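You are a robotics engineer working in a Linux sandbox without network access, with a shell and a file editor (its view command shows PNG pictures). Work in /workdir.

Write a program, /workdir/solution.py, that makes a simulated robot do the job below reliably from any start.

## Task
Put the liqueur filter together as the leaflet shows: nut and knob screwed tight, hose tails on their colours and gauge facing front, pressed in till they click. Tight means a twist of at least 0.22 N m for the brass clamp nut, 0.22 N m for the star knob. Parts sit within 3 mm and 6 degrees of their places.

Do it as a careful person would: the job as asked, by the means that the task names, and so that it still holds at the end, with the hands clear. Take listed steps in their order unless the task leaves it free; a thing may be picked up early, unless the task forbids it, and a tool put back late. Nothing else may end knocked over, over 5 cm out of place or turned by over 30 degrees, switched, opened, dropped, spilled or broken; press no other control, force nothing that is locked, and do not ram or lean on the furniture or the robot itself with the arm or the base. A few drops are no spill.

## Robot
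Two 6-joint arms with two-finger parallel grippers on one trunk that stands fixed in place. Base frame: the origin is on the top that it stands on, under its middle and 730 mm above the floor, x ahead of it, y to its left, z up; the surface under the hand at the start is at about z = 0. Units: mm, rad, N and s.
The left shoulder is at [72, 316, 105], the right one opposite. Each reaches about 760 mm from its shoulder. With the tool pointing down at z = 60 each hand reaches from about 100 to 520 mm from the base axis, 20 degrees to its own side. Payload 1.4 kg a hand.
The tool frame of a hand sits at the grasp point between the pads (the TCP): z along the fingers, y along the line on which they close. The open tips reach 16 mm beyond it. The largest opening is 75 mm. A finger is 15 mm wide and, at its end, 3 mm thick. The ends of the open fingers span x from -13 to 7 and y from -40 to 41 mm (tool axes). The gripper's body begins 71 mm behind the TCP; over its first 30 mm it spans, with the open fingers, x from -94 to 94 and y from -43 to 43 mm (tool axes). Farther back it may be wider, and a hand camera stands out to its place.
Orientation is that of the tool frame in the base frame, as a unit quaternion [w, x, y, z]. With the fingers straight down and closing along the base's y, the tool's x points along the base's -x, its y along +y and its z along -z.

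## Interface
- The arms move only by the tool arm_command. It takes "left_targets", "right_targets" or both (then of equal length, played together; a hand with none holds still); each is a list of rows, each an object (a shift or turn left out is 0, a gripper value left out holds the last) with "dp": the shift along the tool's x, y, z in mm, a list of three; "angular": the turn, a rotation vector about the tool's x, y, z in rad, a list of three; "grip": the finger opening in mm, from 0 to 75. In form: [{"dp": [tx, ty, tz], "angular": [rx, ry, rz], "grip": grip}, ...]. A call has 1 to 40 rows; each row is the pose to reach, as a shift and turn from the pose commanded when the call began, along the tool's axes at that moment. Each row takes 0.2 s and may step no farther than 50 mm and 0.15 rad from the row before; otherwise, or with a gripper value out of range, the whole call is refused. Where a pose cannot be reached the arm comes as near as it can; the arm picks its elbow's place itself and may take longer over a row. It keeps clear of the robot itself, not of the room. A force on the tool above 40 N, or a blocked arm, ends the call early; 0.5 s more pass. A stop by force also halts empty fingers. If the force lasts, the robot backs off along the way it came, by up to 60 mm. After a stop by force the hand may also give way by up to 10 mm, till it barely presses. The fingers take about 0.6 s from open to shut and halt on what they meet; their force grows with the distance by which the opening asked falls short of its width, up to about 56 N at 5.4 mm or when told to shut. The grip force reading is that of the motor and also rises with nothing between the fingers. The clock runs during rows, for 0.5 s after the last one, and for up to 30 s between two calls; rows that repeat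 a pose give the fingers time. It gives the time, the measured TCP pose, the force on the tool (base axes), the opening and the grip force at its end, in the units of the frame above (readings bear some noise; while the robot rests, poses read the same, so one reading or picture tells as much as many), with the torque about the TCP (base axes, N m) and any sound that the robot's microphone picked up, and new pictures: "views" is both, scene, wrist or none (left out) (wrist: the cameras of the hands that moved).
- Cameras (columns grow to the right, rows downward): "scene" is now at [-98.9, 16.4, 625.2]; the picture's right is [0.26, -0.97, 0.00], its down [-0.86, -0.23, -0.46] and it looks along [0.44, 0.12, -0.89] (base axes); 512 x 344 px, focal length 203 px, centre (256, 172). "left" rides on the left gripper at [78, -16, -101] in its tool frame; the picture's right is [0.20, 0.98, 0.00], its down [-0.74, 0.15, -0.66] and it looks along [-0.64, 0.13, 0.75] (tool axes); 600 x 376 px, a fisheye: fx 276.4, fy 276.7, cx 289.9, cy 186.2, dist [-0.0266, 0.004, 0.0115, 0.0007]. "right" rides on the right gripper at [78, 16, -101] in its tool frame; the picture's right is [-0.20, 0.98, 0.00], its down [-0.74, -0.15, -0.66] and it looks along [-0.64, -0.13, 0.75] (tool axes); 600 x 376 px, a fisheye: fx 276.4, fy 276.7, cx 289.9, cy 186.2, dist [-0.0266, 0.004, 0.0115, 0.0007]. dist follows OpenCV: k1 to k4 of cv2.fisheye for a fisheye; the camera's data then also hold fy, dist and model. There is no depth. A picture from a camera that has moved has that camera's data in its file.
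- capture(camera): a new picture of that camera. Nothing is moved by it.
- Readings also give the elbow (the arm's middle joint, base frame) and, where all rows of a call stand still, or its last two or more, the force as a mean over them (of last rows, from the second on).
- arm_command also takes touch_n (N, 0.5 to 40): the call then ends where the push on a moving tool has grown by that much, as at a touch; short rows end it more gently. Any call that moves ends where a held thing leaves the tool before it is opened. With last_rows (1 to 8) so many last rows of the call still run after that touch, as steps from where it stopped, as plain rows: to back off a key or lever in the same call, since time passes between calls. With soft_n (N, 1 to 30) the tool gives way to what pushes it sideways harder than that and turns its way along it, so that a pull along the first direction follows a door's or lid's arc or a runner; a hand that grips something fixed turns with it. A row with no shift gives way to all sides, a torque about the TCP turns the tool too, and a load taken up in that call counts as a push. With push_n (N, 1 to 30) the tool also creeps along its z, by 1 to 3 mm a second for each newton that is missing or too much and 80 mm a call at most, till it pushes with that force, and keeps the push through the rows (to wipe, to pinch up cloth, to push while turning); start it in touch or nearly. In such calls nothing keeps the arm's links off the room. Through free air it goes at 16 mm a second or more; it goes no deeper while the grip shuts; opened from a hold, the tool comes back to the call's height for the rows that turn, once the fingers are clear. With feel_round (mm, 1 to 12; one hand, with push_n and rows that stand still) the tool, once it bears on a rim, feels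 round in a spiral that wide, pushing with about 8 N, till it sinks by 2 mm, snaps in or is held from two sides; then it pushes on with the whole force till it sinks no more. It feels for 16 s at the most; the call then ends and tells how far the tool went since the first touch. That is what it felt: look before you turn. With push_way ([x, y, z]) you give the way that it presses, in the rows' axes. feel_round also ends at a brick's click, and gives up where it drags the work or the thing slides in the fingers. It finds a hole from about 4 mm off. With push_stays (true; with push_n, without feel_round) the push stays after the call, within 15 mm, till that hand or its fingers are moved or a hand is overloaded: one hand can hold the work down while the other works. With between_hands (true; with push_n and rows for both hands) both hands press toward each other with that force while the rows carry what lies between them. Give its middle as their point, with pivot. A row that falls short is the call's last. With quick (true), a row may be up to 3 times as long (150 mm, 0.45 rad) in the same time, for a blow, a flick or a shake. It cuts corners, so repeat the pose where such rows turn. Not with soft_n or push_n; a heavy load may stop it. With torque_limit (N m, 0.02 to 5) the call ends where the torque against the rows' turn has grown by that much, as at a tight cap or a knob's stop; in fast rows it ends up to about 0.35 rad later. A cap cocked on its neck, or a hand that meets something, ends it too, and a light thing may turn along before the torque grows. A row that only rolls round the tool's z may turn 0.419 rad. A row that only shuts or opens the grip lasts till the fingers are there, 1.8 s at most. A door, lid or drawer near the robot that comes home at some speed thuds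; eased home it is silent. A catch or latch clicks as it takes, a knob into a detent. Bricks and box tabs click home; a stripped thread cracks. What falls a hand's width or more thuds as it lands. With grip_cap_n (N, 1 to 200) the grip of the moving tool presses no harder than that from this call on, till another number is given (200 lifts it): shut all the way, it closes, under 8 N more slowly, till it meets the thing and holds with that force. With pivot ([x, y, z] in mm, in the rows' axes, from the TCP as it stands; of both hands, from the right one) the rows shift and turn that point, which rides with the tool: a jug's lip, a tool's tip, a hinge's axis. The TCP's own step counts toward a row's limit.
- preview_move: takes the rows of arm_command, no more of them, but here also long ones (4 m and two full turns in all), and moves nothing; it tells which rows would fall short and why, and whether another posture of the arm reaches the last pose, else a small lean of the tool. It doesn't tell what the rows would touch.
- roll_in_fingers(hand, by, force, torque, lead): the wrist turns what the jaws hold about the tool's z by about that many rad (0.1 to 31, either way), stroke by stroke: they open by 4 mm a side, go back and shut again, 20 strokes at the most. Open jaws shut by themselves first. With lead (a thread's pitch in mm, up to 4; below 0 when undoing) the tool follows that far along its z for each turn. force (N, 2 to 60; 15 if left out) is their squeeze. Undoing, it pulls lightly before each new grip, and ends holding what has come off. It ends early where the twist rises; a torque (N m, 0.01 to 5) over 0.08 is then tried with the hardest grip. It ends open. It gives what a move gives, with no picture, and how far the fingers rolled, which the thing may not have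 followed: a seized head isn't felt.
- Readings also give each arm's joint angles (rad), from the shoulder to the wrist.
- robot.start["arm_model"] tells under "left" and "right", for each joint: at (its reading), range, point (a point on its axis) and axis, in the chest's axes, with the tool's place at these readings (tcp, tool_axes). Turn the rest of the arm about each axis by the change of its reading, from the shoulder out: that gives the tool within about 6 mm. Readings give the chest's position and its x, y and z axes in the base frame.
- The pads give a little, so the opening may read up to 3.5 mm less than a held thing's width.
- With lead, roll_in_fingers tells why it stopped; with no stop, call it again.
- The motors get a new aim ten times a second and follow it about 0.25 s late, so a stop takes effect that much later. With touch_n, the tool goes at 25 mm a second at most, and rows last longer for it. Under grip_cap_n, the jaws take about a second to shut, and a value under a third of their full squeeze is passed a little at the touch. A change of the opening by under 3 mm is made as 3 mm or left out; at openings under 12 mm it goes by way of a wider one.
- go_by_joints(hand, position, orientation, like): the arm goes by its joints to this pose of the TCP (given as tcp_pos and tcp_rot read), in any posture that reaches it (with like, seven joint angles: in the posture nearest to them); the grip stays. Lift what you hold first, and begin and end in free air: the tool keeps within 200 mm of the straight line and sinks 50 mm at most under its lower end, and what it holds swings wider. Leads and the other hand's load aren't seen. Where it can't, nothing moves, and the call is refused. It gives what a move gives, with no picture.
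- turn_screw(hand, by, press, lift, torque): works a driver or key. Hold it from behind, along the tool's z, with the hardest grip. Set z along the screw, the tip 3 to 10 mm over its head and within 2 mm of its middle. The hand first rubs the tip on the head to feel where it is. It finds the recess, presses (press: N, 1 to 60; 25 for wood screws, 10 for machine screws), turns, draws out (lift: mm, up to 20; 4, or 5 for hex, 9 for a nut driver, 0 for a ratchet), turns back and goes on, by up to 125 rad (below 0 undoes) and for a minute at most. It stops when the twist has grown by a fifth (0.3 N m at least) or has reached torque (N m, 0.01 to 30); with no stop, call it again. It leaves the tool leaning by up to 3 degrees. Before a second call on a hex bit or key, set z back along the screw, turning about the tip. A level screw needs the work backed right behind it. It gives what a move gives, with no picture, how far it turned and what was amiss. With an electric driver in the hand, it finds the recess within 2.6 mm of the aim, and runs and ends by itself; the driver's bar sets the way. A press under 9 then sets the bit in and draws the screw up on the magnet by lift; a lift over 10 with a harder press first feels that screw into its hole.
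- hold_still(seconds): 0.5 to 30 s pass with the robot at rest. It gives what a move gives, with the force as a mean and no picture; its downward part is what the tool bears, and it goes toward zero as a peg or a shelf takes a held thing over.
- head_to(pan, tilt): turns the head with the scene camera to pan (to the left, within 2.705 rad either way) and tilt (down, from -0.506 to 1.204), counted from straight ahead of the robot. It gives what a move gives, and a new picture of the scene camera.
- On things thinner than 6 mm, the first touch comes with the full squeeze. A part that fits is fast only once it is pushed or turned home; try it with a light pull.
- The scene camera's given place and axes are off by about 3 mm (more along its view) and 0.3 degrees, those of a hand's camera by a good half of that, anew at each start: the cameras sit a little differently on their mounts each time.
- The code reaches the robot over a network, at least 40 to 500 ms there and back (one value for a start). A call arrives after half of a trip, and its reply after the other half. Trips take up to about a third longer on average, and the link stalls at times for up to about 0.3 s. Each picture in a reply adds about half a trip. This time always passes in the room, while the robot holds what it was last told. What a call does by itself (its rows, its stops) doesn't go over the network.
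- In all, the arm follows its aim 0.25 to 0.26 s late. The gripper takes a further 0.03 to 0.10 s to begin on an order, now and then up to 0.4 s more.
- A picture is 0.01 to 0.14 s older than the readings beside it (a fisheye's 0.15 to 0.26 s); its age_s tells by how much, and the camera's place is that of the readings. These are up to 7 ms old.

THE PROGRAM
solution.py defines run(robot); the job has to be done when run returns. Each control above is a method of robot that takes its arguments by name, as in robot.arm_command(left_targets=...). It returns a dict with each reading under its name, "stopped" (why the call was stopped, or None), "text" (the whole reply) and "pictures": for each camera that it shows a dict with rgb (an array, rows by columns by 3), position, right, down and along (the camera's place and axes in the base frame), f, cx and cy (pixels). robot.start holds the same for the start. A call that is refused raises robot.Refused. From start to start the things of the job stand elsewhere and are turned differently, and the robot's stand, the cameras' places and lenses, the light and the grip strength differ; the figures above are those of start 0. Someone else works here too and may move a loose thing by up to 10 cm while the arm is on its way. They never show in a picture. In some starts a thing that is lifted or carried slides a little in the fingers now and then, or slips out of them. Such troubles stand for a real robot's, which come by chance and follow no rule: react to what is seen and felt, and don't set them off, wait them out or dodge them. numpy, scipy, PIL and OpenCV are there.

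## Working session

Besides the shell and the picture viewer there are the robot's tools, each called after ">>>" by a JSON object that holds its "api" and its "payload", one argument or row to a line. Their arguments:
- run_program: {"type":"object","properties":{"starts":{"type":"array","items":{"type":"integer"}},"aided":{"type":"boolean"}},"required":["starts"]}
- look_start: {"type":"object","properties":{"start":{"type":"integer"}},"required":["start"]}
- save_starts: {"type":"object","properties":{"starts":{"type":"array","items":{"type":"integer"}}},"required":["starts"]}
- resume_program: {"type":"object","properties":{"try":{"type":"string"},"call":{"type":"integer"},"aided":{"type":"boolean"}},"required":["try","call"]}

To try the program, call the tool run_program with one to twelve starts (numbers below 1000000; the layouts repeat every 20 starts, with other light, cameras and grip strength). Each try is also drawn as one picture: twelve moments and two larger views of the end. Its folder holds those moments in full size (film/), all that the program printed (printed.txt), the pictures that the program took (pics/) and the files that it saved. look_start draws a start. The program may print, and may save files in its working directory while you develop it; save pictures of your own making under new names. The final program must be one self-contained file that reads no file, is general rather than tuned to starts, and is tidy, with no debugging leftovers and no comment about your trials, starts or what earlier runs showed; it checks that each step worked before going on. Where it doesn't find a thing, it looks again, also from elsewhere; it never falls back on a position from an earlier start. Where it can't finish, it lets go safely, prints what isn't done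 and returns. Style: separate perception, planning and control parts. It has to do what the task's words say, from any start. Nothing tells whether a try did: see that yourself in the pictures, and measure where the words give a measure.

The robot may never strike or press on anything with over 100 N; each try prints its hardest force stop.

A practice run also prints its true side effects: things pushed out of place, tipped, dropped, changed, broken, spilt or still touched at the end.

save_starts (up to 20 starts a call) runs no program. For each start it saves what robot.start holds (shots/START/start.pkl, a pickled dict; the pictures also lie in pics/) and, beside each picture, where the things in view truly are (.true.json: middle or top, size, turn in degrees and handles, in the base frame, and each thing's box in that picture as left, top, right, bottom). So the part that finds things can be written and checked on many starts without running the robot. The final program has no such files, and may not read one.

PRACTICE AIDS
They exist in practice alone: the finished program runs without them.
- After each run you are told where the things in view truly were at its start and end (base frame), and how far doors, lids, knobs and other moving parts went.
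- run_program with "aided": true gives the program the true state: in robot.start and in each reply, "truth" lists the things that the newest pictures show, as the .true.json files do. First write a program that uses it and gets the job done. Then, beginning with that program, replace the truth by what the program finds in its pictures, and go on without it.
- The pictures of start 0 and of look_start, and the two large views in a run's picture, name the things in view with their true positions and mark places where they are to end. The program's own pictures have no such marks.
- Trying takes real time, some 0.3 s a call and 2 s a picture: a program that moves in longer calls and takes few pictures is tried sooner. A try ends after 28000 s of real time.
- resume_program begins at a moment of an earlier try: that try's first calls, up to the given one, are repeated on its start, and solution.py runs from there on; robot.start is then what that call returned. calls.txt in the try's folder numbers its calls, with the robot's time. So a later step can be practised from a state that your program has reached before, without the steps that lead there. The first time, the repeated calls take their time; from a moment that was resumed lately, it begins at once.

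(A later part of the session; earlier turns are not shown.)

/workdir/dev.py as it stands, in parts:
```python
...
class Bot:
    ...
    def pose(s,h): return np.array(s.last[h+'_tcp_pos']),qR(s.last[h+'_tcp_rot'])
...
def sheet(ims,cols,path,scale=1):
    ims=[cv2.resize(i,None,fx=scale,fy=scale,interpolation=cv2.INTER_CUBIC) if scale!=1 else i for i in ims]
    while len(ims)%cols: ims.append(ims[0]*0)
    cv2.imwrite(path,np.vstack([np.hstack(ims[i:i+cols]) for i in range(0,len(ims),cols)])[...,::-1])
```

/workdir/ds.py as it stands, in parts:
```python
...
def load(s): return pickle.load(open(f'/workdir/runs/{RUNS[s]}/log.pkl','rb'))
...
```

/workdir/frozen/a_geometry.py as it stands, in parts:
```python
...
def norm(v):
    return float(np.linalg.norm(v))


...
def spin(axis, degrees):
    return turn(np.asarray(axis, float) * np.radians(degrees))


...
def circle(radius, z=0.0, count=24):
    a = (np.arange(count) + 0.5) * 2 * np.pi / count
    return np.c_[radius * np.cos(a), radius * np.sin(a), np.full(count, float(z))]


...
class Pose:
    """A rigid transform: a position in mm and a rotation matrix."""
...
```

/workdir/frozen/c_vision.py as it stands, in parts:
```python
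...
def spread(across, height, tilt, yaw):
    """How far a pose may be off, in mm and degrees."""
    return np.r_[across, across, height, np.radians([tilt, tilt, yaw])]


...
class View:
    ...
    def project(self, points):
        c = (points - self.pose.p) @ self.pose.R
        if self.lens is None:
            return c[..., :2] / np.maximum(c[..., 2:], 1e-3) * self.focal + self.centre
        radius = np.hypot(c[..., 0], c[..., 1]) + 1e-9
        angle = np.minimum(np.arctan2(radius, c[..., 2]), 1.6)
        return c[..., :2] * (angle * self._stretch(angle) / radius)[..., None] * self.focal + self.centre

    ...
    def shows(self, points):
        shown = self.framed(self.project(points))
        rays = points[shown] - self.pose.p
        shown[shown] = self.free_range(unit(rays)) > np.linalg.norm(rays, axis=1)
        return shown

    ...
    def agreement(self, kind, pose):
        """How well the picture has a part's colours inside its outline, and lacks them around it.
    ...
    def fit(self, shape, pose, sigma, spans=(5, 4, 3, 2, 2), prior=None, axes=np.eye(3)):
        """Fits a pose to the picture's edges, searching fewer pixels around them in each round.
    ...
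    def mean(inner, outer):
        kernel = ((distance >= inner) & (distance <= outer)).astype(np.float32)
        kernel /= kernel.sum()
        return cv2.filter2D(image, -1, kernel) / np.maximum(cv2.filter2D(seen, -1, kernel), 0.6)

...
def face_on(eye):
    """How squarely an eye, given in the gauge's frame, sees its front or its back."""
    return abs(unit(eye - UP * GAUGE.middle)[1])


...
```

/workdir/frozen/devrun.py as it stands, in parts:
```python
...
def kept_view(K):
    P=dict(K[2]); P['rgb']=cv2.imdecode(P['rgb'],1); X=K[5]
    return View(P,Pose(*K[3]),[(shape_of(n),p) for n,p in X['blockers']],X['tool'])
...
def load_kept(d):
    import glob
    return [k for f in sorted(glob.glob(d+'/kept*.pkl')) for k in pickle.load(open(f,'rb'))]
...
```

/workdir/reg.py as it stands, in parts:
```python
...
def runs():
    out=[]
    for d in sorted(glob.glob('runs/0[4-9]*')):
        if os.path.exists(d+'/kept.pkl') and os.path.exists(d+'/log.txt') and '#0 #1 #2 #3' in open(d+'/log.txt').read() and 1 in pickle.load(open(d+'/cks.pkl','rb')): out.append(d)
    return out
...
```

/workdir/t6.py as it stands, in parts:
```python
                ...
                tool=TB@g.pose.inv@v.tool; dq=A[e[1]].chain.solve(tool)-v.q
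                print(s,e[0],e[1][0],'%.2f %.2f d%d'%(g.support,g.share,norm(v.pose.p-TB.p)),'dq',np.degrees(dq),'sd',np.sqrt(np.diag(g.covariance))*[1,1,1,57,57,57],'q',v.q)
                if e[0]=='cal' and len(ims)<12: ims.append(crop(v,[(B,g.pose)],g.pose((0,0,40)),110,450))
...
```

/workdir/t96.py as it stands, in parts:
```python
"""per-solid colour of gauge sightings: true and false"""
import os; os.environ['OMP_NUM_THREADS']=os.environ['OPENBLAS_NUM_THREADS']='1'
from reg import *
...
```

>>> {"api": "run_program", "payload": {
  "starts": [443,444,445,447,449,459],
  "aided": true
}}

```text
start 443: the program ran to its end; ended at 1703 s after 512 calls; force stops 0; side effects: none; picture: runs/059_start443/film.png
truly, at the start (base frame, mm): filter base middle [292.0, 146.0, 81.0], turned 26.0 degrees; drain disc middle [367.0, 547.0, 13.0], turned 88.0 degrees; filter pad middle [292.0, 549.0, 18.0], turned 88.0 degrees; drain disc middle [364.0, 457.0, 13.0], turned 88.0 degrees; filter pad middle [289.0, 459.0, 18.0], turned 88.0 degrees; drain disc middle [362.0, 367.0, 13.0], turned 88.0 degrees; filter pad middle [287.0, 369.0, 18.0], turned 88.0 degrees; drain disc middle [21.0, 518.0, 5.0], turned 153.0 degrees; bowl seal middle [318.0, -55.0, 19.0], turned 95.0 degrees; filter bowl middle [414.0, -189.0, 60.0], turned 26.0 degrees; brass clamp nut middle [214.0, 461.0, 15.0], turned 88.0 degrees; star knob middle [196.0, 349.0, 21.0], turned 5.0 degrees; blue hose tail middle [192.0, -12.0, 20.0], turned -155.0 degrees; yellow hose tail middle [210.0, -128.0, 33.0], turned -85.0 degrees; pressure gauge middle [216.0, -197.0, 44.0], turned -85.0 degrees; disc board middle [289.0, 459.0, 11.0], turned -92.0 degrees
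truly, at the end (base frame, mm): filter base middle [292.0, 146.0, 81.0], turned 26.0 degrees; drain disc middle [293.0, 145.0, 85.0], turned 33.0 degrees; filter pad middle [293.0, 146.0, 92.0], turned 1.0 degrees; drain disc middle [293.0, 146.0, 71.0], turned 24.0 degrees; filter pad middle [293.0, 146.0, 78.0], turned 9.0 degrees; drain disc middle [292.0, 145.0, 57.0], turned 34.0 degrees; filter pad middle [293.0, 146.0, 64.0], turned 34.0 degrees; drain disc middle [293.0, 146.0, 99.0], turned -16.0 degrees; bowl seal middle [291.0, 146.0, 42.0], turned 80.0 degrees; filter bowl middle [292.0, 145.0, 97.0], turned 68.0 degrees; brass clamp nut middle [292.0, 146.0, 111.0], turned -27.0 degrees; star knob middle [292.0, 146.0, 163.0], turned -108.0 degrees; blue hose tail middle [231.0, 90.0, 53.0], turned -33.0 degrees; yellow hose tail middle [375.0, 159.0, 53.0], turned -91.0 degrees; pressure gauge middle [208.0, 136.0, 64.0], turned 26.0 degrees; disc board middle [289.0, 459.0, 11.0], turned -92.0 degrees
done cpu 149

start 444: the program ran to its end; ended at 1843 s after 516 calls; force stops 0; side effects: none; picture: runs/059_start444/film.png
truly, at the start (base frame, mm): filter base middle [358.0, 9.0, 81.0], turned -172.0 degrees; drain disc middle [409.0, 407.0, 13.0], turned 90.0 degrees; filter pad middle [325.0, 381.0, 18.0], turned 91.0 degrees; drain disc middle [402.0, 292.0, 13.0], turned 91.0 degrees; filter pad middle [327.0, 291.0, 18.0], turned 91.0 degrees; drain disc middle [404.0, 202.0, 13.0], turned 91.0 degrees; filter pad middle [329.0, 201.0, 18.0], turned 91.0 degrees; drain disc middle [224.0, 403.0, 13.0], turned 9.0 degrees; bowl seal middle [383.0, -218.0, 19.0], turned 90.0 degrees; filter bowl middle [370.0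, -423.0, 59.0], turned 177.0 degrees; brass clamp nut middle [252.0, 289.0, 15.0], turned 91.0 degrees; star knob middle [246.0, 168.0, 21.0], turned -154.0 degrees; blue hose tail middle [284.0, -115.0, 12.0], turned -121.0 degrees; yellow hose tail middle [241.0, -289.0, 20.0], turned 0.0 degrees; pressure gauge middle [268.0, -351.0, 44.0], turned -90.0 degrees; disc board middle [327.0, 291.0, 11.0], turned -89.0 degrees
truly, at the end (base frame, mm): filter base middle [196.0, 23.0, 81.0], turned -170.0 degrees; drain disc middle [196.0, 22.0, 85.0], turned 20.0 degrees; filter pad middle [196.0, 23.0, 78.0], turned 7.0 degrees; drain disc middle [196.0, 23.0, 71.0], turned 24.0 degrees; drain disc middle [196.0, 23.0, 57.0], turned 41.0 degrees; filter pad middle [195.0, 23.0, 92.0], turned 38.0 degrees; drain disc middle [195.0, 23.0, 99.0], turned -121.0 degrees; bowl seal middle [195.0, 24.0, 42.0], turned 110.0 degrees; filter bowl middle [196.0, 23.0, 97.0], turned -34.0 degrees; brass clamp nut middle [196.0, 23.0, 111.0], turned -14.0 degrees; star knob middle [196.0, 23.0, 163.0], turned -167.0 degrees; blue hose tail middle [270.0, 60.0, 53.0], turned -116.0 degrees; yellow hose tail middle [112.0, 33.0, 53.0], turned -149.0 degrees; pressure gauge middle [279.0, 9.0, 64.0], turned -171.0 degrees; bowl board middle [356.0, -279.0, 10.0], turned -90.0 degrees; disc board middle [327.0, 291.0, 11.0], turned -89.0 degrees
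done cpu 167

start 445: the program ran to its end; ended at 1608 s after 472 calls; force stops 0; side effects: fl gauge is still touched; picture: runs/059_start445/film.png
truly, at the start (base frame, mm): filter base middle [407.0, -4.0, 81.0], turned 78.0 degrees; drain disc middle [401.0, 379.0, 13.0], turned 90.0 degrees; filter pad middle [326.0, 379.0, 18.0], turned 90.0 degrees; drain disc middle [401.0, 289.0, 13.0], turned 90.0 degrees; filter pad middle [326.0, 289.0, 18.0], turned 90.0 degrees; drain disc middle [412.0, 208.0, 13.0], turned -55.0 degrees; filter pad middle [326.0, 199.0, 18.0], turned 90.0 degrees; drain disc middle [213.0, 402.0, 12.0], turned -79.0 degrees; bowl seal middle [392.0, -238.0, 19.0], turned 86.0 degrees; filter bowl middle [446.0, -406.0, 60.0], turned -98.0 degrees; brass clamp nut middle [251.0, 289.0, 15.0], turned 90.0 degrees; star knob middle [244.0, 167.0, 21.0], turned 161.0 degrees; blue hose tail middle [274.0, -173.0, 20.0], turned 33.0 degrees; yellow hose tail middle [272.0, -292.0, 33.0], turned -94.0 degrees; pressure gauge middle [219.0, -306.0, 17.0], turned 22.0 degrees; bowl board middle [357.0, -298.0, 10.0], turned -94.0 degrees
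truly, at the end (base frame, mm): filter base middle [159.0, -9.0, 81.0], turned 72.0 degrees; drain disc middle [160.0, -9.0, 85.0], turned -11.0 degrees; filter pad middle [159.0, -9.0, 64.0], turned -10.0 degrees; drain disc middle [159.0, -9.0, 71.0], turned 11.0 degrees; filter pad middle [159.0, -9.0, 78.0], turned 23.0 degrees; drain disc middle [160.0, -9.0, 57.0], turned -119.0 degrees; filter pad middle [159.0, -10.0, 92.0], turned 28.0 degrees; drain disc middle [159.0, -10.0, 99.0], turned -139.0 degrees; bowl seal middle [159.0, -9.0, 42.0], turned 158.0 degrees; filter bowl middle [160.0, -9.0, 97.0], turned 15.0 degrees; brass clamp nut middle [159.0, -9.0, 111.0], turned -28.0 degrees; star knob middle [159.0, -9.0, 163.0], turned 151.0 degrees; blue hose tail middle [274.0, -173.0, 20.0], turned 33.0 degrees; yellow hose tail middle [272.0, -292.0, 33.0], turned -94.0 degrees; pressure gauge middle [156.0, -94.0, 94.0], turned 57.0 degrees; disc board middle [326.0, 289.0, 11.0], turned -90.0 degrees
CUT cpu 190

start 447: the program ran to its end; ended at 2195 s after 616 calls; force stops 0; side effects: none; picture: runs/059_start447/film.png
truly, at the start (base frame, mm): filter base middle [354.0, -78.0, 81.0], turned -91.0 degrees; drain disc middle [404.0, 320.0, 13.0], turned 87.0 degrees; filter pad middle [326.0, 279.0, 18.0], turned 90.0 degrees; drain disc middle [401.0, 189.0, 13.0], turned 90.0 degrees; filter pad middle [326.0, 189.0, 18.0], turned 90.0 degrees; drain disc middle [401.0, 99.0, 13.0], turned 90.0 degrees; filter pad middle [326.0, 99.0, 18.0], turned 90.0 degrees; drain disc middle [83.0, 155.0, 5.0], turned 173.0 degrees; bowl seal middle [385.0, -334.0, 19.0], turned 85.0 degrees; filter bowl middle [462.0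, -463.0, 60.0], turned -1.0 degrees; brass clamp nut middle [256.0, 161.0, 15.0], turned -136.0 degrees; star knob middle [251.0, 99.0, 21.0], turned 90.0 degrees; blue hose tail middle [261.0, -241.0, 12.0], turned 127.0 degrees; yellow hose tail middle [264.0, -386.0, 33.0], turned -95.0 degrees; pressure gauge middle [204.0, -430.0, 20.0], turned -5.0 degrees; bowl board middle [349.0, -393.0, 10.0], turned -95.0 degrees
truly, at the end (base frame, mm): filter base middle [316.0, -90.0, 81.0], turned -95.0 degrees; drain disc middle [315.0, -90.0, 85.0], turned 35.0 degrees; filter pad middle [316.0, -91.0, 92.0], turned 0.0 degrees; drain disc middle [317.0, -91.0, 71.0], turned 55.0 degrees; filter pad middle [317.0, -90.0, 78.0], turned 59.0 degrees; drain disc middle [316.0, -90.0, 57.0], turned 84.0 degrees; filter pad middle [317.0, -91.0, 64.0], turned 65.0 degrees; drain disc middle [315.0, -91.0, 99.0], turned -76.0 degrees; bowl seal middle [315.0, -90.0, 42.0], turned 156.0 degrees; filter bowl middle [316.0, -90.0, 97.0], turned 55.0 degrees; brass clamp nut middle [316.0, -90.0, 111.0], turned 180.0 degrees; star knob middle [316.0, -90.0, 163.0], turned 86.0 degrees; blue hose tail middle [299.0, -8.0, 53.0], turned -156.0 degrees; yellow hose tail middle [284.0, -166.0, 53.0], turned -161.0 degrees; pressure gauge middle [351.0, -13.0, 64.0], turned -95.0 degrees; bowl board middle [349.0, -393.0, 10.0], turned -95.0 degrees
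done cpu 370

start 449: the program ran to its end; ended at 1734 s after 490 calls; force stops 0; side effects: none; picture: runs/059_start449/film.png
truly, at the start (base frame, mm): filter base middle [351.0, -2.0, 81.0], turned -88.0 degrees; drain disc middle [412.0, 420.0, 13.0], turned -80.0 degrees; filter pad middle [313.0, 381.0, 18.0], turned 90.0 degrees; drain disc middle [406.0, 334.0, 13.0], turned 68.0 degrees; filter pad middle [313.0, 291.0, 18.0], turned 90.0 degrees; drain disc middle [389.0, 201.0, 13.0], turned 90.0 degrees; filter pad middle [314.0, 201.0, 18.0], turned 90.0 degrees; drain disc middle [112.0, 418.0, 5.0], turned -10.0 degrees; bowl seal middle [383.0, -219.0, 19.0], turned 90.0 degrees; filter bowl middle [454.0, -325.0, 60.0], turned 15.0 degrees; brass clamp nut middle [223.0, 269.0, 15.0], turned 76.0 degrees; star knob middle [239.0, 201.0, 21.0], turned 90.0 degrees; blue hose tail middle [268.0, -211.0, 33.0], turned -90.0 degrees; yellow hose tail middle [239.0, -297.0, 20.0], turned 92.0 degrees; pressure gauge middle [268.0, -351.0, 44.0], turned -90.0 degrees; bowl board middle [353.0, -281.0, 10.0], turned -90.0 degrees
truly, at the end (base frame, mm): filter base middle [151.0, -7.0, 81.0], turned -88.0 degrees; drain disc middle [151.0, -8.0, 71.0], turned -171.0 degrees; filter pad middle [151.0, -7.0, 78.0], turned -3.0 degrees; drain disc middle [150.0, -7.0, 85.0], turned -9.0 degrees; filter pad middle [151.0, -7.0, 64.0], turned 15.0 degrees; drain disc middle [151.0, -6.0, 57.0], turned 35.0 degrees; filter pad middle [150.0, -7.0, 92.0], turned 34.0 degrees; drain disc middle [150.0, -7.0, 99.0], turned 32.0 degrees; bowl seal middle [151.0, -6.0, 42.0], turned 88.0 degrees; filter bowl middle [152.0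, -7.0, 97.0], turned 92.0 degrees; brass clamp nut middle [151.0, -7.0, 111.0], turned -46.0 degrees; star knob middle [151.0, -7.0, 163.0], turned 35.0 degrees; blue hose tail middle [125.0, 73.0, 53.0], turned 77.0 degrees; yellow hose tail middle [129.0, -87.0, 53.0], turned -1.0 degrees; pressure gauge middle [177.0, 74.0, 64.0], turned -89.0 degrees; bowl board middle [357.0, -283.0, 10.0], turned -89.0 degrees
done cpu 265

start 459: the program ran to its end; ended at 1853 s after 577 calls; force stops 1, the hardest at 40 N; side effects: none; picture: runs/059_start459/film.png
truly, at the start (base frame, mm): filter base middle [301.0, 168.0, 81.0], turned 1.0 degrees; drain disc middle [352.0, 539.0, 13.0], turned 92.0 degrees; filter pad middle [277.0, 536.0, 18.0], turned 92.0 degrees; drain disc middle [355.0, 449.0, 13.0], turned 92.0 degrees; filter pad middle [281.0, 446.0, 18.0], turned 92.0 degrees; drain disc middle [383.0, 336.0, 13.0], turned -2.0 degrees; filter pad middle [284.0, 356.0, 18.0], turned 92.0 degrees; drain disc middle [28.0, 513.0, 5.0], turned 134.0 degrees; bowl seal middle [333.0, -68.0, 19.0], turned 90.0 degrees; filter bowl middle [413.0, -268.0, 59.0], turned 31.0 degrees; brass clamp nut middle [206.0, 443.0, 15.0], turned 92.0 degrees; star knob middle [209.0, 353.0, 21.0], turned 92.0 degrees; blue hose tail middle [209.0, -14.0, 20.0], turned -29.0 degrees; yellow hose tail middle [218.0, -131.0, 33.0], turned -90.0 degrees; pressure gauge middle [245.0, -265.0, 16.0], turned -17.0 degrees; disc board middle [281.0, 446.0, 11.0], turned -88.0 degrees
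truly, at the end (base frame, mm): filter base middle [254.0, 125.0, 81.0], turned 3.0 degrees; drain disc middle [254.0, 124.0, 85.0], turned 18.0 degrees; filter pad middle [255.0, 125.0, 92.0], turned 17.0 degrees; drain disc middle [254.0, 125.0, 71.0], turned 19.0 degrees; filter pad middle [255.0, 125.0, 64.0], turned 22.0 degrees; drain disc middle [255.0, 125.0, 57.0], turned -44.0 degrees; filter pad middle [254.0, 125.0, 78.0], turned 25.0 degrees; drain disc middle [255.0, 125.0, 99.0], turned -1.0 degrees; bowl seal middle [253.0, 126.0, 42.0], turned 104.0 degrees; filter bowl middle [254.0, 124.0, 97.0], turned 115.0 degrees; brass clamp nut middle [254.0, 125.0, 111.0], turned -39.0 degrees; star knob middle [254.0, 125.0, 163.0], turned 20.0 degrees; blue hose tail middle [176.0, 98.0, 54.0], turned 152.0 degrees; yellow hose tail middle [335.0, 106.0, 53.0], turned -147.0 degrees; pressure gauge middle [173.0, 149.0, 64.0], turned 4.0 degrees; disc board middle [281.0, 446.0, 11.0], turned -88.0 degrees
done cpu 176
```

```bash
cd /workdir; for d in runs/059*; do echo $d; grep TROUBLE $d/log.txt | cut -c1-160; done; sed -n '/STEP 15/,$p' runs/059_start445/log.txt | grep -v " rate " | cut -c1-170 | head -150
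```

```text
runs/059_start443
  129 TROUBLE lay in the seal the seal did not come up with the hand
  665 TROUBLE put on the clamp nut the left arm was stopped on its way
runs/059_start444
  194 TROUBLE lay in the seal the fingers missed the seal
runs/059_start445
 1441 TROUBLE press in the gauge a straight move is out of reach
 1457 TROUBLE press in the gauge a straight move is out of reach
 1526 TROUBLE press in the gauge a straight move is out of reach
 1540 TROUBLE press in the gauge a straight move is out of reach
 1608 TROUBLE press in the gauge a straight move is out of reach
runs/059_start447
 1610 TROUBLE press in the gauge the gauge has moved
 1634 TROUBLE press in the gauge the gauge has moved
 1657 TROUBLE press in the gauge the gauge has moved
 1734 TROUBLE press in the gauge the port does not show the gauge
runs/059_start449
 1481 TROUBLE press in the yellow tail the yellow tail did not come up with the hand
 1538 TROUBLE press in the yellow tail the yellow tail has moved
 1580 TROUBLE press in the yellow tail the yellow tail has moved
runs/059_start459
  965 TROUBLE put on the bowl the bowl has moved
  981 TROUBLE put on the bowl the camera does not find the bowl
 1027 TROUBLE put on the bowl the bowl has moved
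 1338 STEP 15 press in the gauge t=1337.8
 1338 plan gauge [ 219.1 -307.5   17.3] right 13.66 (-105, 270, -25, 0, (0.0), (0.0), (34.0)) 53.70 table
 1371 see gauge 0.83 0.90 1.00 [-0.9  1.1 -1.2 -0.5  0.7 -0.4] #167
 1377 see gauge 0.86 0.87 1.00 [ 0.2 -0.3  0.1 -0.2  0.2 -0.4] #168
 1382 at [ 1.  -0.6  0.5 -0.1 -0.3 -0.1]
 1383 width 43.90 29.80
 1385 load 0.81 0.87 [-0.   0.2 -0.2 -0.2  0.5 -0.6] #169
 1392 load 0.85 0.87 [-0.   0.   0.  -0.2 -0.2 -0.1] #170
 1407    TRUE let go gauge [ 1.5  0.9 -2.3] tilt 90 yaw 48 [0.0, 18.0]
 1407 see gauge 0.81 0.87 1.00 [-0.  -1.2 -0.5  0.9  0.5 -0.1] #171
 1407 plan gauge [ 259.5 -101.    10.8] right 5.82 (-56, 270, 0, 0, (0.0), (0.0), (34.0)) 64 stand
 1417 see gauge 0.76 0.87 1.00 [ 4.3  3.8 -2.6 -0.7  0.1 -0.1] #172
 1424 see gauge 0.75 0.87 1.00 [-0.7 -0.1  1.1 -0.1 -0.5  0. ] #173
 1429 at [ 0.4 -0.6  0.2 -0.1  0.  -0.2]
 1430 width 44.10 26.20
 1432 load 0.74 0.87 [ 0.1 -0.3 -1.5 -0.  -0.7  0.1] #174
 1441 load 0.82 0.87 [   0.1    0.     1.5  149.6   -0.2 -100.1] #175
 1441 base 0.95 0.19 147 [-4.3 -0.   2.9 -0.2  0.4  0.5] #176
 1441 TROUBLE press in the gauge a straight move is out of reach
 1450 load 0.74 0.79 [   0.1   -0.1    0.   148.5   -0.1 -101.5] #177
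 1451 located 0.86 [159.4  -7.9   0. ] 72.30
 1457 load 0.82 0.87 [  -0.1    0.4   -0.1 -148.6    0.7  101.5] #178
 1457 base 0.72 0.37 312 [-0.1 -0.4  3.7 -0.2  0.8 -0.3] #179
 1457 TROUBLE press in the gauge a straight move is out of reach
 1464 load 0.71 0.79 [   0.1   -0.4    0.2 -148.5    0.8  101.6] #180
 1468 load 0.76 0.87 [-0.1  0.3 -0.8 -0.2 -0.6 -0.3] #181
 1484    TRUE let go gauge [-1.3 -2.  -1.2] tilt 90 yaw 68 [0.0, 18.0]
 1484 see gauge 0.80 0.87 1.00 [ 0.7  0.8 -1.6 -0.5  0.7  0.2] #182
 1490 located 0.86 [159.4  -7.9   0. ] 72.31
 1490 plan gauge [333.   12.7   9. ] right 5.50 (-56, 270, 0, 0, (0.0), (0.0), (34.0)) 64 stand
 1500 see gauge 0.80 0.87 1.00 [-0.1 -0.2 -0.5 -0.1  0.4 -0.3] #183
 1507 see gauge 0.79 0.89 1.00 [ 0.4 -0.5  0.7  0.2 -0.4  0.1] #184
 1512 at [-1.2  1.2 -0.1  0.5 -0.3  0.1]
 1513 width 44.10 25.00
 1515 load 0.82 0.87 [-0.1 -0.4 -1.2  0.2  0.3  0. ] #185
 1526 load 0.82 0.86 [  -0.1    0.2    0.9  148.1   -0.1 -101.9] #186
 1526 base 0.70 0.37 307 [ 0.   0.1  3.7 -0.2  0.8 -0. ] #187
 1526 TROUBLE press in the gauge a straight move is out of reach
 1532 load 0.73 0.78 [   0.    -0.2   -0.1 -147.9    0.3  102.7] #188
 1533 located 0.86 [159.3  -7.9   0. ] 72.30
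 1540 load 0.82 0.87 [  -0.     0.3   -0.1  147.8   -0.5 -102.6] #189
 1540 base 0.70 0.36 304 [-0.4  0.2  3.8 -0.2  0.7  0. ] #190
 1540 TROUBLE press in the gauge a straight move is out of reach
 1546 load 0.75 0.78 [  -0.    -0.4    0.2 -147.7    0.4  102.7] #191
 1550 load 0.79 0.87 [ 0.   0.3 -0.9 -0.1 -0.5 -0.4] #192
 1566    TRUE let go gauge [-1.3 -2.3 -1.5] tilt 90 yaw 68 [0.0, 18.0]
 1566 see gauge 0.80 0.87 1.00 [-0.1  0.2 -1.7 -0.4  0.6  0. ] #193
 1572 located 0.86 [159.4  -7.9   0. ] 72.30
 1572 plan gauge [331.3  12.5   9.1] right 5.49 (-56, 270, 0, 0, (0.0), (0.0), (34.0)) 64 stand
 1582 see gauge 0.80 0.89 1.00 [ 1.3 -0.1 -0.5  0.1  0.2 -0.3] #194
 1589 see gauge 0.79 0.90 1.00 [-1.1  0.3  0.5 -0.  -0.3  0.3] #195
 1594 at [ 0.6  0.7  0.   0.3 -0.2 -0.1]
 1596 width 44.10 29.70
 1597 load 0.84 0.87 [-0.1 -0.2 -1.1 -0.1  0.1 -0.1] #196
 1608 load 0.83 0.87 [  -0.1    0.     0.8  148.6   -0.6 -101.3] #197
 1608 base 0.72 0.37 310 [-0.  -0.   3.6 -0.2  0.8  0. ] #198
 1608 TROUBLE press in the gauge a straight move is out of reach
```

```bash
cd /workdir && python3 show.py 059s445:167,171,172,174,175,177 3 500
```

```text
(no output)
```

View /workdir/v/a.png

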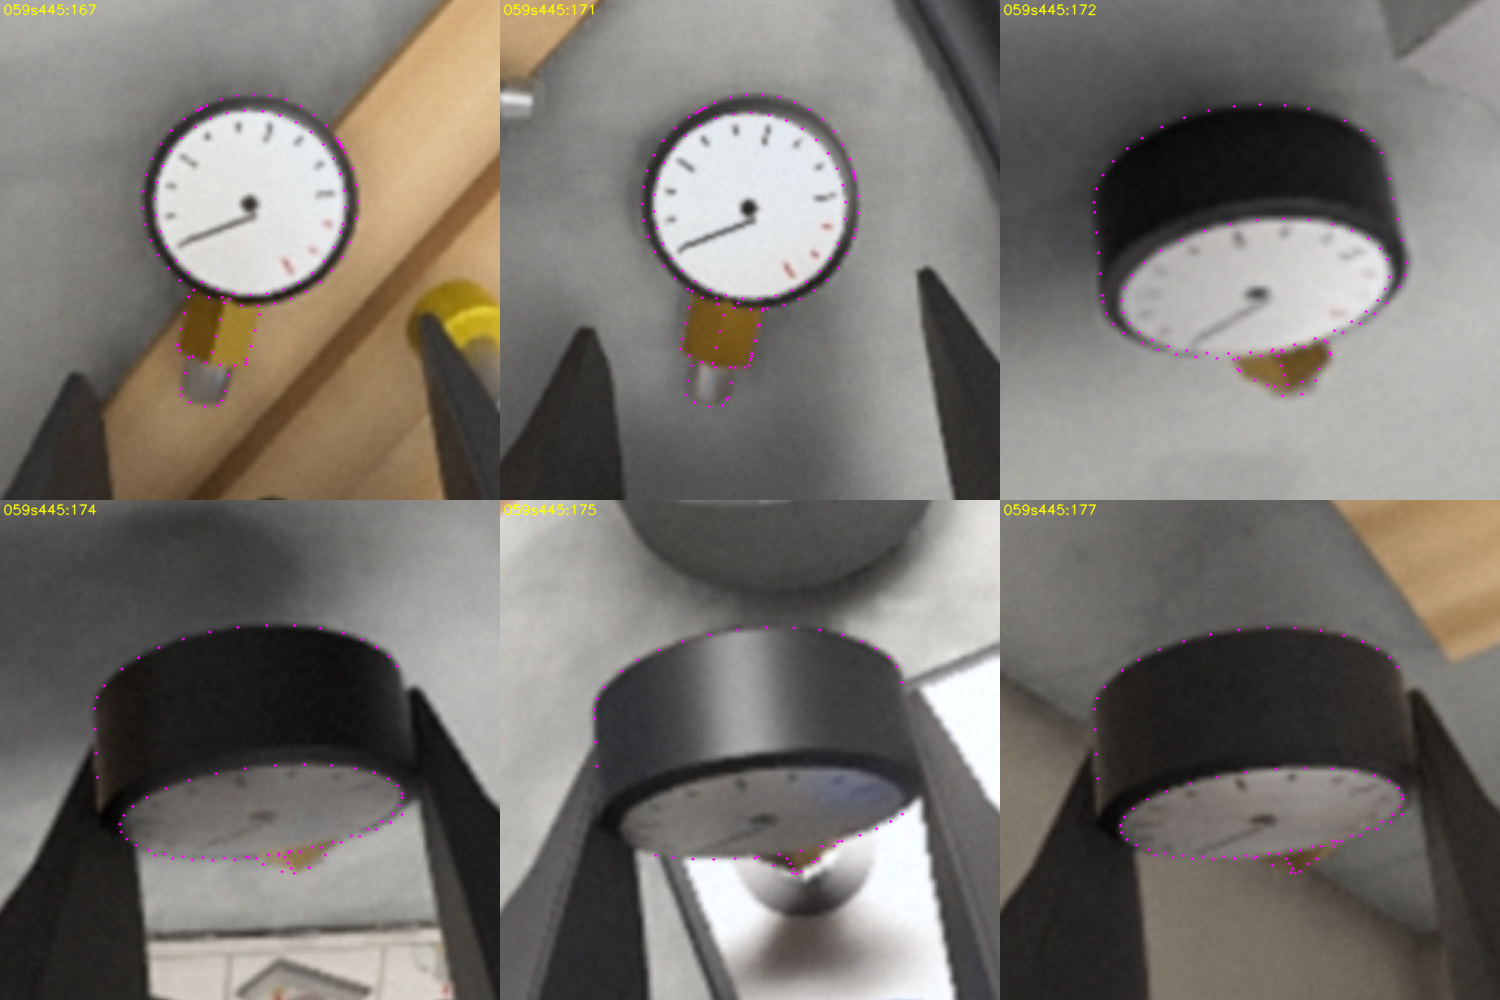

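```bash
cd /workdir && sed -n '/STEP 15/,/STEP 16/p' runs/059_start447/log.txt | grep -v " rate " | cut -c1-150 | head -70; cat show.py; sed -n '/def keep/,/^def /p;/def load_kept/,/^def /p;/def kept_view/,/^def /p' devrun.py
```

```text
 1522 STEP 15 press in the gauge t=1522.0
 1522 plan gauge [ 203.7 -430.7   20.6] right 11.31 (-90, 0, 0, 0, (0.0), (0.0), (34.0)) 40 table
 1558 see gauge 0.85 0.87 1.00 [ 0.2 -1.  -3.1 -0.5  0.1 -0.1] #172
 1563 see gauge 0.76 0.74 1.00 [ 1.1 -0.4  1.7 -0.1  0.5 -0.2] #173
 1568 at [ 0.9  0.2 -0.5 -0.  -0.1  0.1]
 1570 width 17.40 27.40
 1572 load 0.81 0.55 [ 0.1  0.  -1.1  0.5  0.2  0.2] #174
 1582 load 0.88 0.58 [-0.4 -0.3  0.5 -0.7 -0.4 -0. ] #175
 1598    TRUE let go gauge [ 1.7  1.4 -2. ] tilt 69 yaw 135 [-16.0, 51.0]
 1598 see gauge 0.79 0.77 1.00 [-0.6 -0.6 -0.3  1.2 -1.2  0.4] #176
 1598 plan gauge [179.6 -21.3  19.1] right 7.24 (-20, 0, 0, 0, (0.0), (0.0), (34.0)) 40 stand
 1610 see gauge 0.83 0.88 1.00 [14.6 11.9 -6.1 -1.8  4.8 -0.3] #177
 1610 TROUBLE press in the gauge the gauge has moved
 1622 located 0.85 [318.  -83.8  -0.1] -95.22
 1622 plan gauge [194.8  -9.   14.8] right 7.02 (-20, 0, 0, 0, (0.0), (0.0), (34.0)) 40 stand
 1634 see gauge 0.79 0.77 1.00 [ -9.3  -9.5  19.1 136.9 110.7 -30.1] #178
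 1634 TROUBLE press in the gauge the gauge has moved
 1646 located 0.84 [318.  -83.8  -0.1] -95.25
 1646 plan gauge [183.4 -19.   22.3] right 9.28 (-56, 180, 0, 0, (0.0), (0.0), (34.0)) 40 stand
 1657 see gauge 0.64 0.62 1.00 [ 10.2   8.9  -2.9 138.7 112.    4. ] #179
 1657 TROUBLE press in the gauge the gauge has moved
 1667 located 0.84 [318.1 -83.8  -0.1] -95.26
 1667 plan gauge [194.  -10.7  22.3] right 11.24 (-40, 0, 0, 0, (0.0), (0.0), (34.0)) 40 stand
 1679 see gauge 0.82 0.83 1.00 [ 2.3  1.9 -3.6  3.6  0.3 -0.3] #180
 1687 see gauge 0.81 0.86 1.00 [-5.9 -3.7  6.6  1.7 -1.9 -0.4] #181
 1691 at [ 0.1  0.1 -1.   0.   0.1  0.2]
 1693 width 17.40 28.10
 1695 load 0.81 0.53 [ 0.9 -0.3 -3.3 -0.1  0.2 -0.1] #182
 1705 load 0.80 0.52 [ 1.1 -0.1 -2.9 -0.3  0.1  0.9] #183
 1705 base 0.78 0.10 80 [-2.8  1.6  0.  -0.1  0.   0.4] #184
 1709 load 0.73 0.51 [ 0.  -0.3  0.1 -0.1 -0.   0.5] #185
 1709 base 0.79 0.12 88 [ 0.1  0.9  0.3 -0.1  0.1 -0.1] #186
 1709 off [ 0.7 -2.3 -3.3 -0.4 -0.2 -0.3]
 1713 load 0.80 0.51 [-0.1 -0.3  0.2 -0.2 -0.   0.5] #187
 1713 base 0.78 0.11 84 [ 0.4 -0.3  0.5  0.   0.  -0.1] #188
 1713 off [-1.3  0.  -1.5 -0.4  0.4 -0.3]
 1717 load 0.79 0.53 [-0.1 -0.2  0.2 -0.1 -0.   0.4] #189
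 1717 base 0.81 0.11 86 [-0.1  0.3  0.5 -0.   0.1  0. ] #190
 1717 off [ 0.1 -0.8  0.1  0.1 -0.1 -0.3]
 1721 load 0.79 0.53 [ 0.2 -0.2 -0.3  0.1  0.   0.3] #191
 1721 base 0.81 0.12 87 [-0.1  0.1  0.6 -0.   0.   0. ] #192
 1721 off [ 0.5  0.4  0.1 -0.2  0.4 -0.3]
 1721    TRUE lined gauge [-4.3 -3.5 83. ] tilt 23 yaw 47 [42.0, 125.0]
 1727 entered 7.33
 1731 pushed 7.78
 1734    TRUE let go gauge [ 52.8 -84.  -57. ] tilt 100 yaw -90 [-1.0, 31.0]
 1734 base 0.91 0.18 136 [-0.6 -0.1  0.2 -0.3  0.4  0.2] #193
 1734 seated 0.02 0.19 1.00 [ 0.8  5.2  0.6  0.2 -0.6 -5.2] #194
 1734 TROUBLE press in the gauge the port does not show the gauge
 1740 located 0.85 [318.1 -83.8  -0.1] -95.19
 1743 changes [([ 319.6, -230.7,   20. ]), ([  88.5, -597.9,   20. ]), ([ 212. , -396.7,   20. ]), ([ 282.2, -166.9,   64.6])] #195 #196
 1748 found gauge [(([ 332.5, -251. ,   14.1]), 98)]
 1748 plan gauge [ 332.5 -251.    14.1] right 9.40 (105, 270, 0, 0, (0.0), (0.0), (34.0)) 64 table
 1782 see gauge 0.78 0.77 1.00 [ 2.2  0.9 -1.7 -2.2 -2.7 -0.1] #197
 1788 see gauge 0.70 0.64 1.00 [ 1.1  1.4  1.1  0.2  0.2 -0.1] #198
 1793 at [-0.1 -0.1  0.7  0.2 -0.3 -0.1]
 1795 width 44.00 28.10
 1796 load 0.64 0.82 [ 0.8 -0.3 -0.1 -0.3  0.1  0.1] #199
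 1804 load 0.69 0.83 [ 0.   0.2 -0.  -0.4  0.1  0.6] #200
 1820    TRUE let go gauge [-0.1 -2.9 -1.4] tilt 90 yaw -105 [0.0, 18.0]
 1820 see gauge 0.82 0.82 1.00 [ 0.4 -1.1 -0.7  0.8 -0.6  0. ] #201
 1820 plan gauge [170.5 -49.2  10.1] left 5.65 (-56, 90, 0, 0, (0.0), (0.0), (34.0)) 64 stand
 1838 see gauge 0.81 0.93 1.00 [-0.2 -7.5  0.2 -1.2  1.1 -0.1] #202
 1845 see gauge 0.77 0.94 1.00 [-0.7  0.1  1.1 -0.2  0.2 -0.4] #203
 1850 at [ 0.2 -0.4 -0.  -0.  -0.  -0.1]
 1851 width 44.00 28.50
 1853 load 0.92 0.79 [ 0.4  0.3 -0.6 -0.   0.3 -0.1] #204
 1863 load 0.88 0.79 [ 0.2  0.2  0.1 -0.3  0.3 -0.3] #205
 1863 base 0.76 0.21 171 [ 2.8 -3.5  1.1  0.4  0.4 -0.6] #206
 1867 load 0.82 0.79 [ 0.  -0.1  0.   0.   0.1  0.1] #207
"""show.py RUN pics [cols size crop]: sheet of kept pictures with overlays"""
import sys,glob,pickle,cv2,numpy as np; sys.path.insert(0,"/workdir/src")
from dev import sheet
def show(specs,cols=4,size=400,R=None,marks=True):
    ims=[]
    for spec in specs.split('+'):
        run,idx=spec.split(':'); d=sorted(glob.glob(f'/workdir/runs/{run.replace("s","_start")}'))[-1]; K=[k for f in sorted(glob.glob(d+'/kept*.pkl')) for k in pickle.load(open(f,'rb'))]
        for i in (range(len(K)) if idx=='all' else [j for a in idx.split(',') for j in (range(int(a.split('-')[0]),min(len(K),int(a.split('-')[-1])+1)))]):
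            _,tag,P,_,U=K[i][:5]; rgb=cv2.imdecode(P['rgb'],1); A=np.vstack(U) if U and sum(map(len,U)) else None
            c=(A.min(0)+A.max(0))/2 if A is not None else np.array([290,200.]); r=R or (max(50,(A.max(0)-A.min(0)).max()*.8) if A is not None else 190)
            k=size/2/r; M=np.array([[k,0,size/2-k*c[0]],[0,k,size/2-k*c[1]]]); im=cv2.warpAffine(rgb,M,(size,size),flags=cv2.INTER_CUBIC)
            if A is not None and marks:
                for u in A[::2]*k+M[:,2]: cv2.circle(im,tuple((u*4).round().astype(int)),3,(255,0,255),-1,cv2.LINE_AA,2)
            cv2.putText(im,f'{run}:{i} {tag}',(3,14),0,.45,(255,255,0),1,cv2.LINE_AA); ims.append(im)
    sheet(ims,min(cols,len(ims)),'/workdir/v/a.png')
if __name__=='__main__':
    a=sys.argv[1:]; show(a[0],*[int(x) for x in a[1:]])
def keep(v,items=(),tag=''):
    P=dict(v.picture); P['rgb']=cv2.imencode('.png',P['rgb'])[1]
    KEPT.append((len(LOG),tag,P,(v.pose.p,v.pose.R),[v.project(p(v.visible_edges(s,p)[0])) for s,p in items],
                 dict(tool=v.tool,angles=v.angles,items=[(SHN.get(id(s)),p) for s,p in items],blockers=[(SHN.get(id(s),HANDW.get(id(s))),p) for s,p in v.blockers],truth=TRUTH.get('last'))))
    if LOG: LOG[-1]+=' #%d'%(len(KEPT)-1)
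builtins.TB=traceback.format_exc; builtins.note=note; builtins.keep=keep; builtins.DEG=np.array([1,1,1,57.3,57.3,57.3])
from g_job import *
import c_vision,e_control,b_models
NAMES={'bowl seal':SEAL,'drain disc':DISC,'filter pad':PAD,'brass clamp nut':NUT,'star knob':KNOB,'filter bowl':BOWL,'blue hose tail':BLUE,'yellow hose tail':YELLOW,'pressure gauge':GAUGE}
RN={v:k for k,v in NAMES.items()}
SHN={id(k.shape):k.name for k in KINDS}; SHN.update({id(BASE):'base',id(BASE_WITH_NUT):'base',id(NECK):'neck'}); HANDW={}
_hs=e_control.hand_shape
def hs(h,w):
def kept_view(K):
    P=dict(K[2]); P['rgb']=cv2.imdecode(P['rgb'],1); X=K[5]
    return View(P,Pose(*K[3]),[(shape_of(n),p) for n,p in X['blockers']],X['tool'])
TRACE=[]; _call=Link.call
class TooLong(BaseException): pass
LIMIT=[2500]
def traced(self,name,**k):
def load_kept(d):
    import glob
    return [k for f in sorted(glob.glob(d+'/kept*.pkl')) for k in pickle.load(open(f,'rb'))]
def restore(robot,path,index):
```

```bash
cd /workdir && python3 show.py 059s447:172,175,176,177,178,179,180,181,182,183,191,194 4 400
```

```text
(no output)
```

View /workdir/v/a.png

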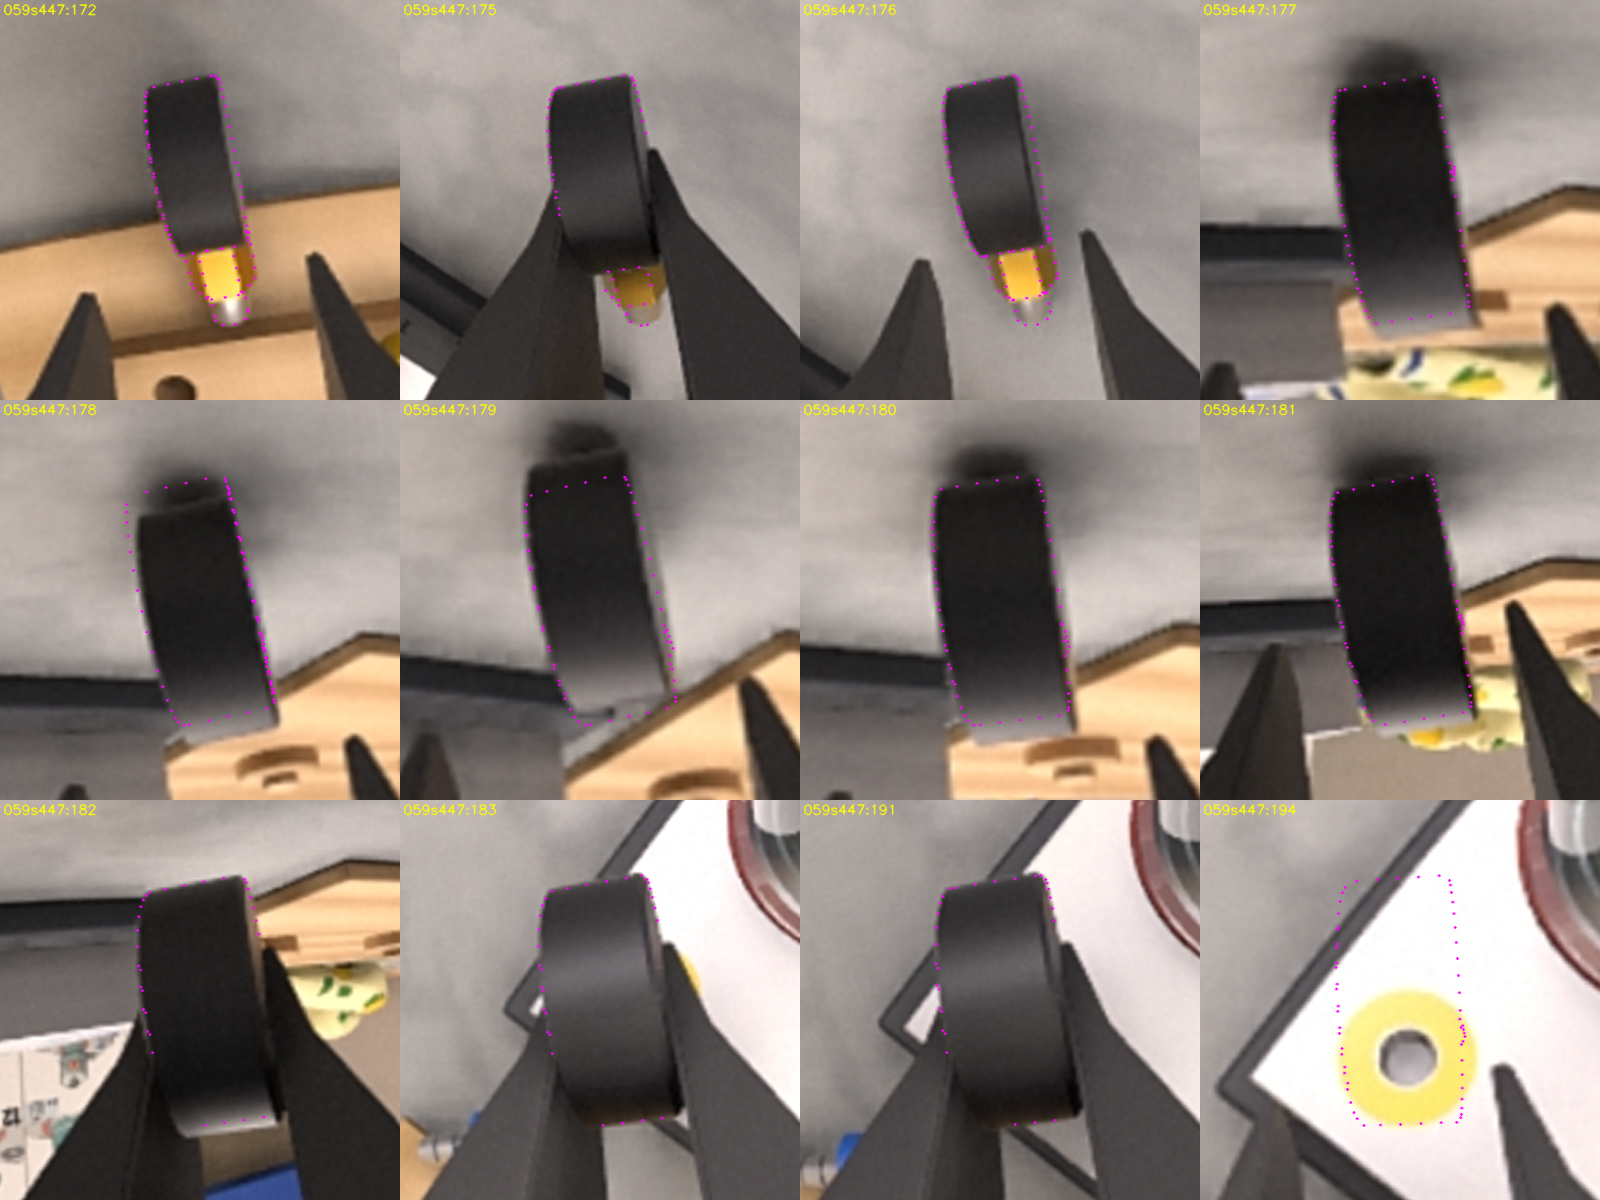

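```bash
cd /workdir && cat > t97.py <<'EOF'
"""dial/back contrast in all kept gauge sightings"""
import os; os.environ['OMP_NUM_THREADS']=os.environ['OPENBLAS_NUM_THREADS']='1'
from devrun import *
import glob,multiprocessing as mp; cv2.setNumThreads(1)
def one(d):
    R=[]
    try: K=load_kept(d)
    except Exception: return R
    last=None
    for i,k in enumerate(K):
        if len(k)<6: continue
        for n,p in k[5]['items']:
            if n=='gauge':
                try: v=kept_view(k)
                except Exception: continue
                v.blockers=[b for b in v.blockers if b[0] is not GAUGE.shape]
                R.append((d[5:].replace('_start','s'),i,k,p))
    return R
if __name__=='__main__':
    with mp.Pool(2) as P: R=sum(P.map(one,[d for d in sorted(glob.glob('runs/0[4-9]*')) if int(d[5:8])>=46],1),[])
    pickle.dump(R,open('/tmp/g97.pkl','wb')); print(len(R))
EOF
time python3 t97.py
cat > t98.py <<'EOF'
from devrun import *
from dev import sheet
R=pickle.load(open('/tmp/g97.pkl','rb')); rows=[]
for run,i,k,p in R:
    v=kept_view(k); v.blockers=[b for b in v.blockers if b[0] is not GAUGE.shape]
    eye=p.inv(v.pose.p); f=face_on(eye)
    if f<.24: continue
    s=v.fit(GAUGE.shape,p,spread(.1,.1,.1,.1),(2,))
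    if s.support<.55: continue
    front=eye[1]<0
    face=p@Pose(R=spin(UP,0 if front else 180))@Pose((0,0,36.8),spin(EX,90))
    def vals(P):
        P=face(P); P=P[v.shows(P)]
        if len(P)<4: return np.array([np.nan])
        px=v.project(P).astype(np.float32); return cv2.remap(v.rgb,px[:,:1],px[:,1:],cv2.INTER_LINEAR).mean(-1).ravel()
    F=np.median(vals(np.vstack([circle(7,9,12),circle(13,9,24)]))); D=np.quantile(vals(circle(21.3,9,48)),.2)
    fl=p@Pose(R=spin(UP,180)); lead=(v.agreement(GAUGE,p)-v.agreement(GAUGE,fl))*(1 if front else -1)
    sc=v.focal[0]/norm(eye); c=v.project(face.p); r=int(sc*34)
    im=cv2.resize(cv2.getRectSubPix(v.rgb,(2*r,2*r),tuple(map(float,c))),(150,150))
    rows.append((run,i,front,f,sc,F,D,(F+8)/(D+8),lead,im))
pickle.dump(rows,open('/tmp/g98.pkl','wb'))
for front in (True,False):
    a=np.array([r[7] for r in rows if r[2]==front]); b=np.array([r[8] for r in rows if r[2]==front]); print(front,len(a),np.nanquantile(a,[0,.01,.05,.25,.5,.75,.95,.99,1]).round(2),np.nanquantile(b,[0,.01,.05,.25,.5,.75,.95,.99,1]).round(2))
A=sorted([r for r in rows if r[2] and np.isfinite(r[7])],key=lambda r:r[7])[:16]+sorted([r for r in rows if not r[2] and np.isfinite(r[7])],key=lambda r:-r[7])[:16]
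ims=[]
for r in A:
    im=r[-1].copy(); cv2.putText(im,'%s:%d %s'%(r[0],r[1],'F' if r[2] else 'B'),(2,11),0,.38,(255,0,0),1); cv2.putText(im,'%.2f  %.2f'%(r[7],r[8]),(2,145),0,.45,(255,0,0),1); ims.append(im)
sheet(ims,8,'v/a.png')
EOF
python3 -c "
import numpy as np; np.set_printoptions(precision=2,suppress=True); exec(open('t98.py').read().replace('from dev import sheet','from dev import sheet; np.set_printoptions(precision=2,suppress=True)'))"
```

```text
1154
True 684 [ 2.21  2.6   3.19  3.76  4.08  4.26  4.67  6.16 12.44] [-0.06  0.14  0.22  0.28  0.32  0.38  0.43  0.47  0.49]
False 107 [0.93 0.95 0.97 1.04 1.08 1.14 1.55 2.8  2.88] [-0.44 -0.42 -0.4  -0.37 -0.34 -0.32 -0.27 -0.2  -0.17]
real	0m6.944s
user	0m7.846s
sys	0m2.981s
```

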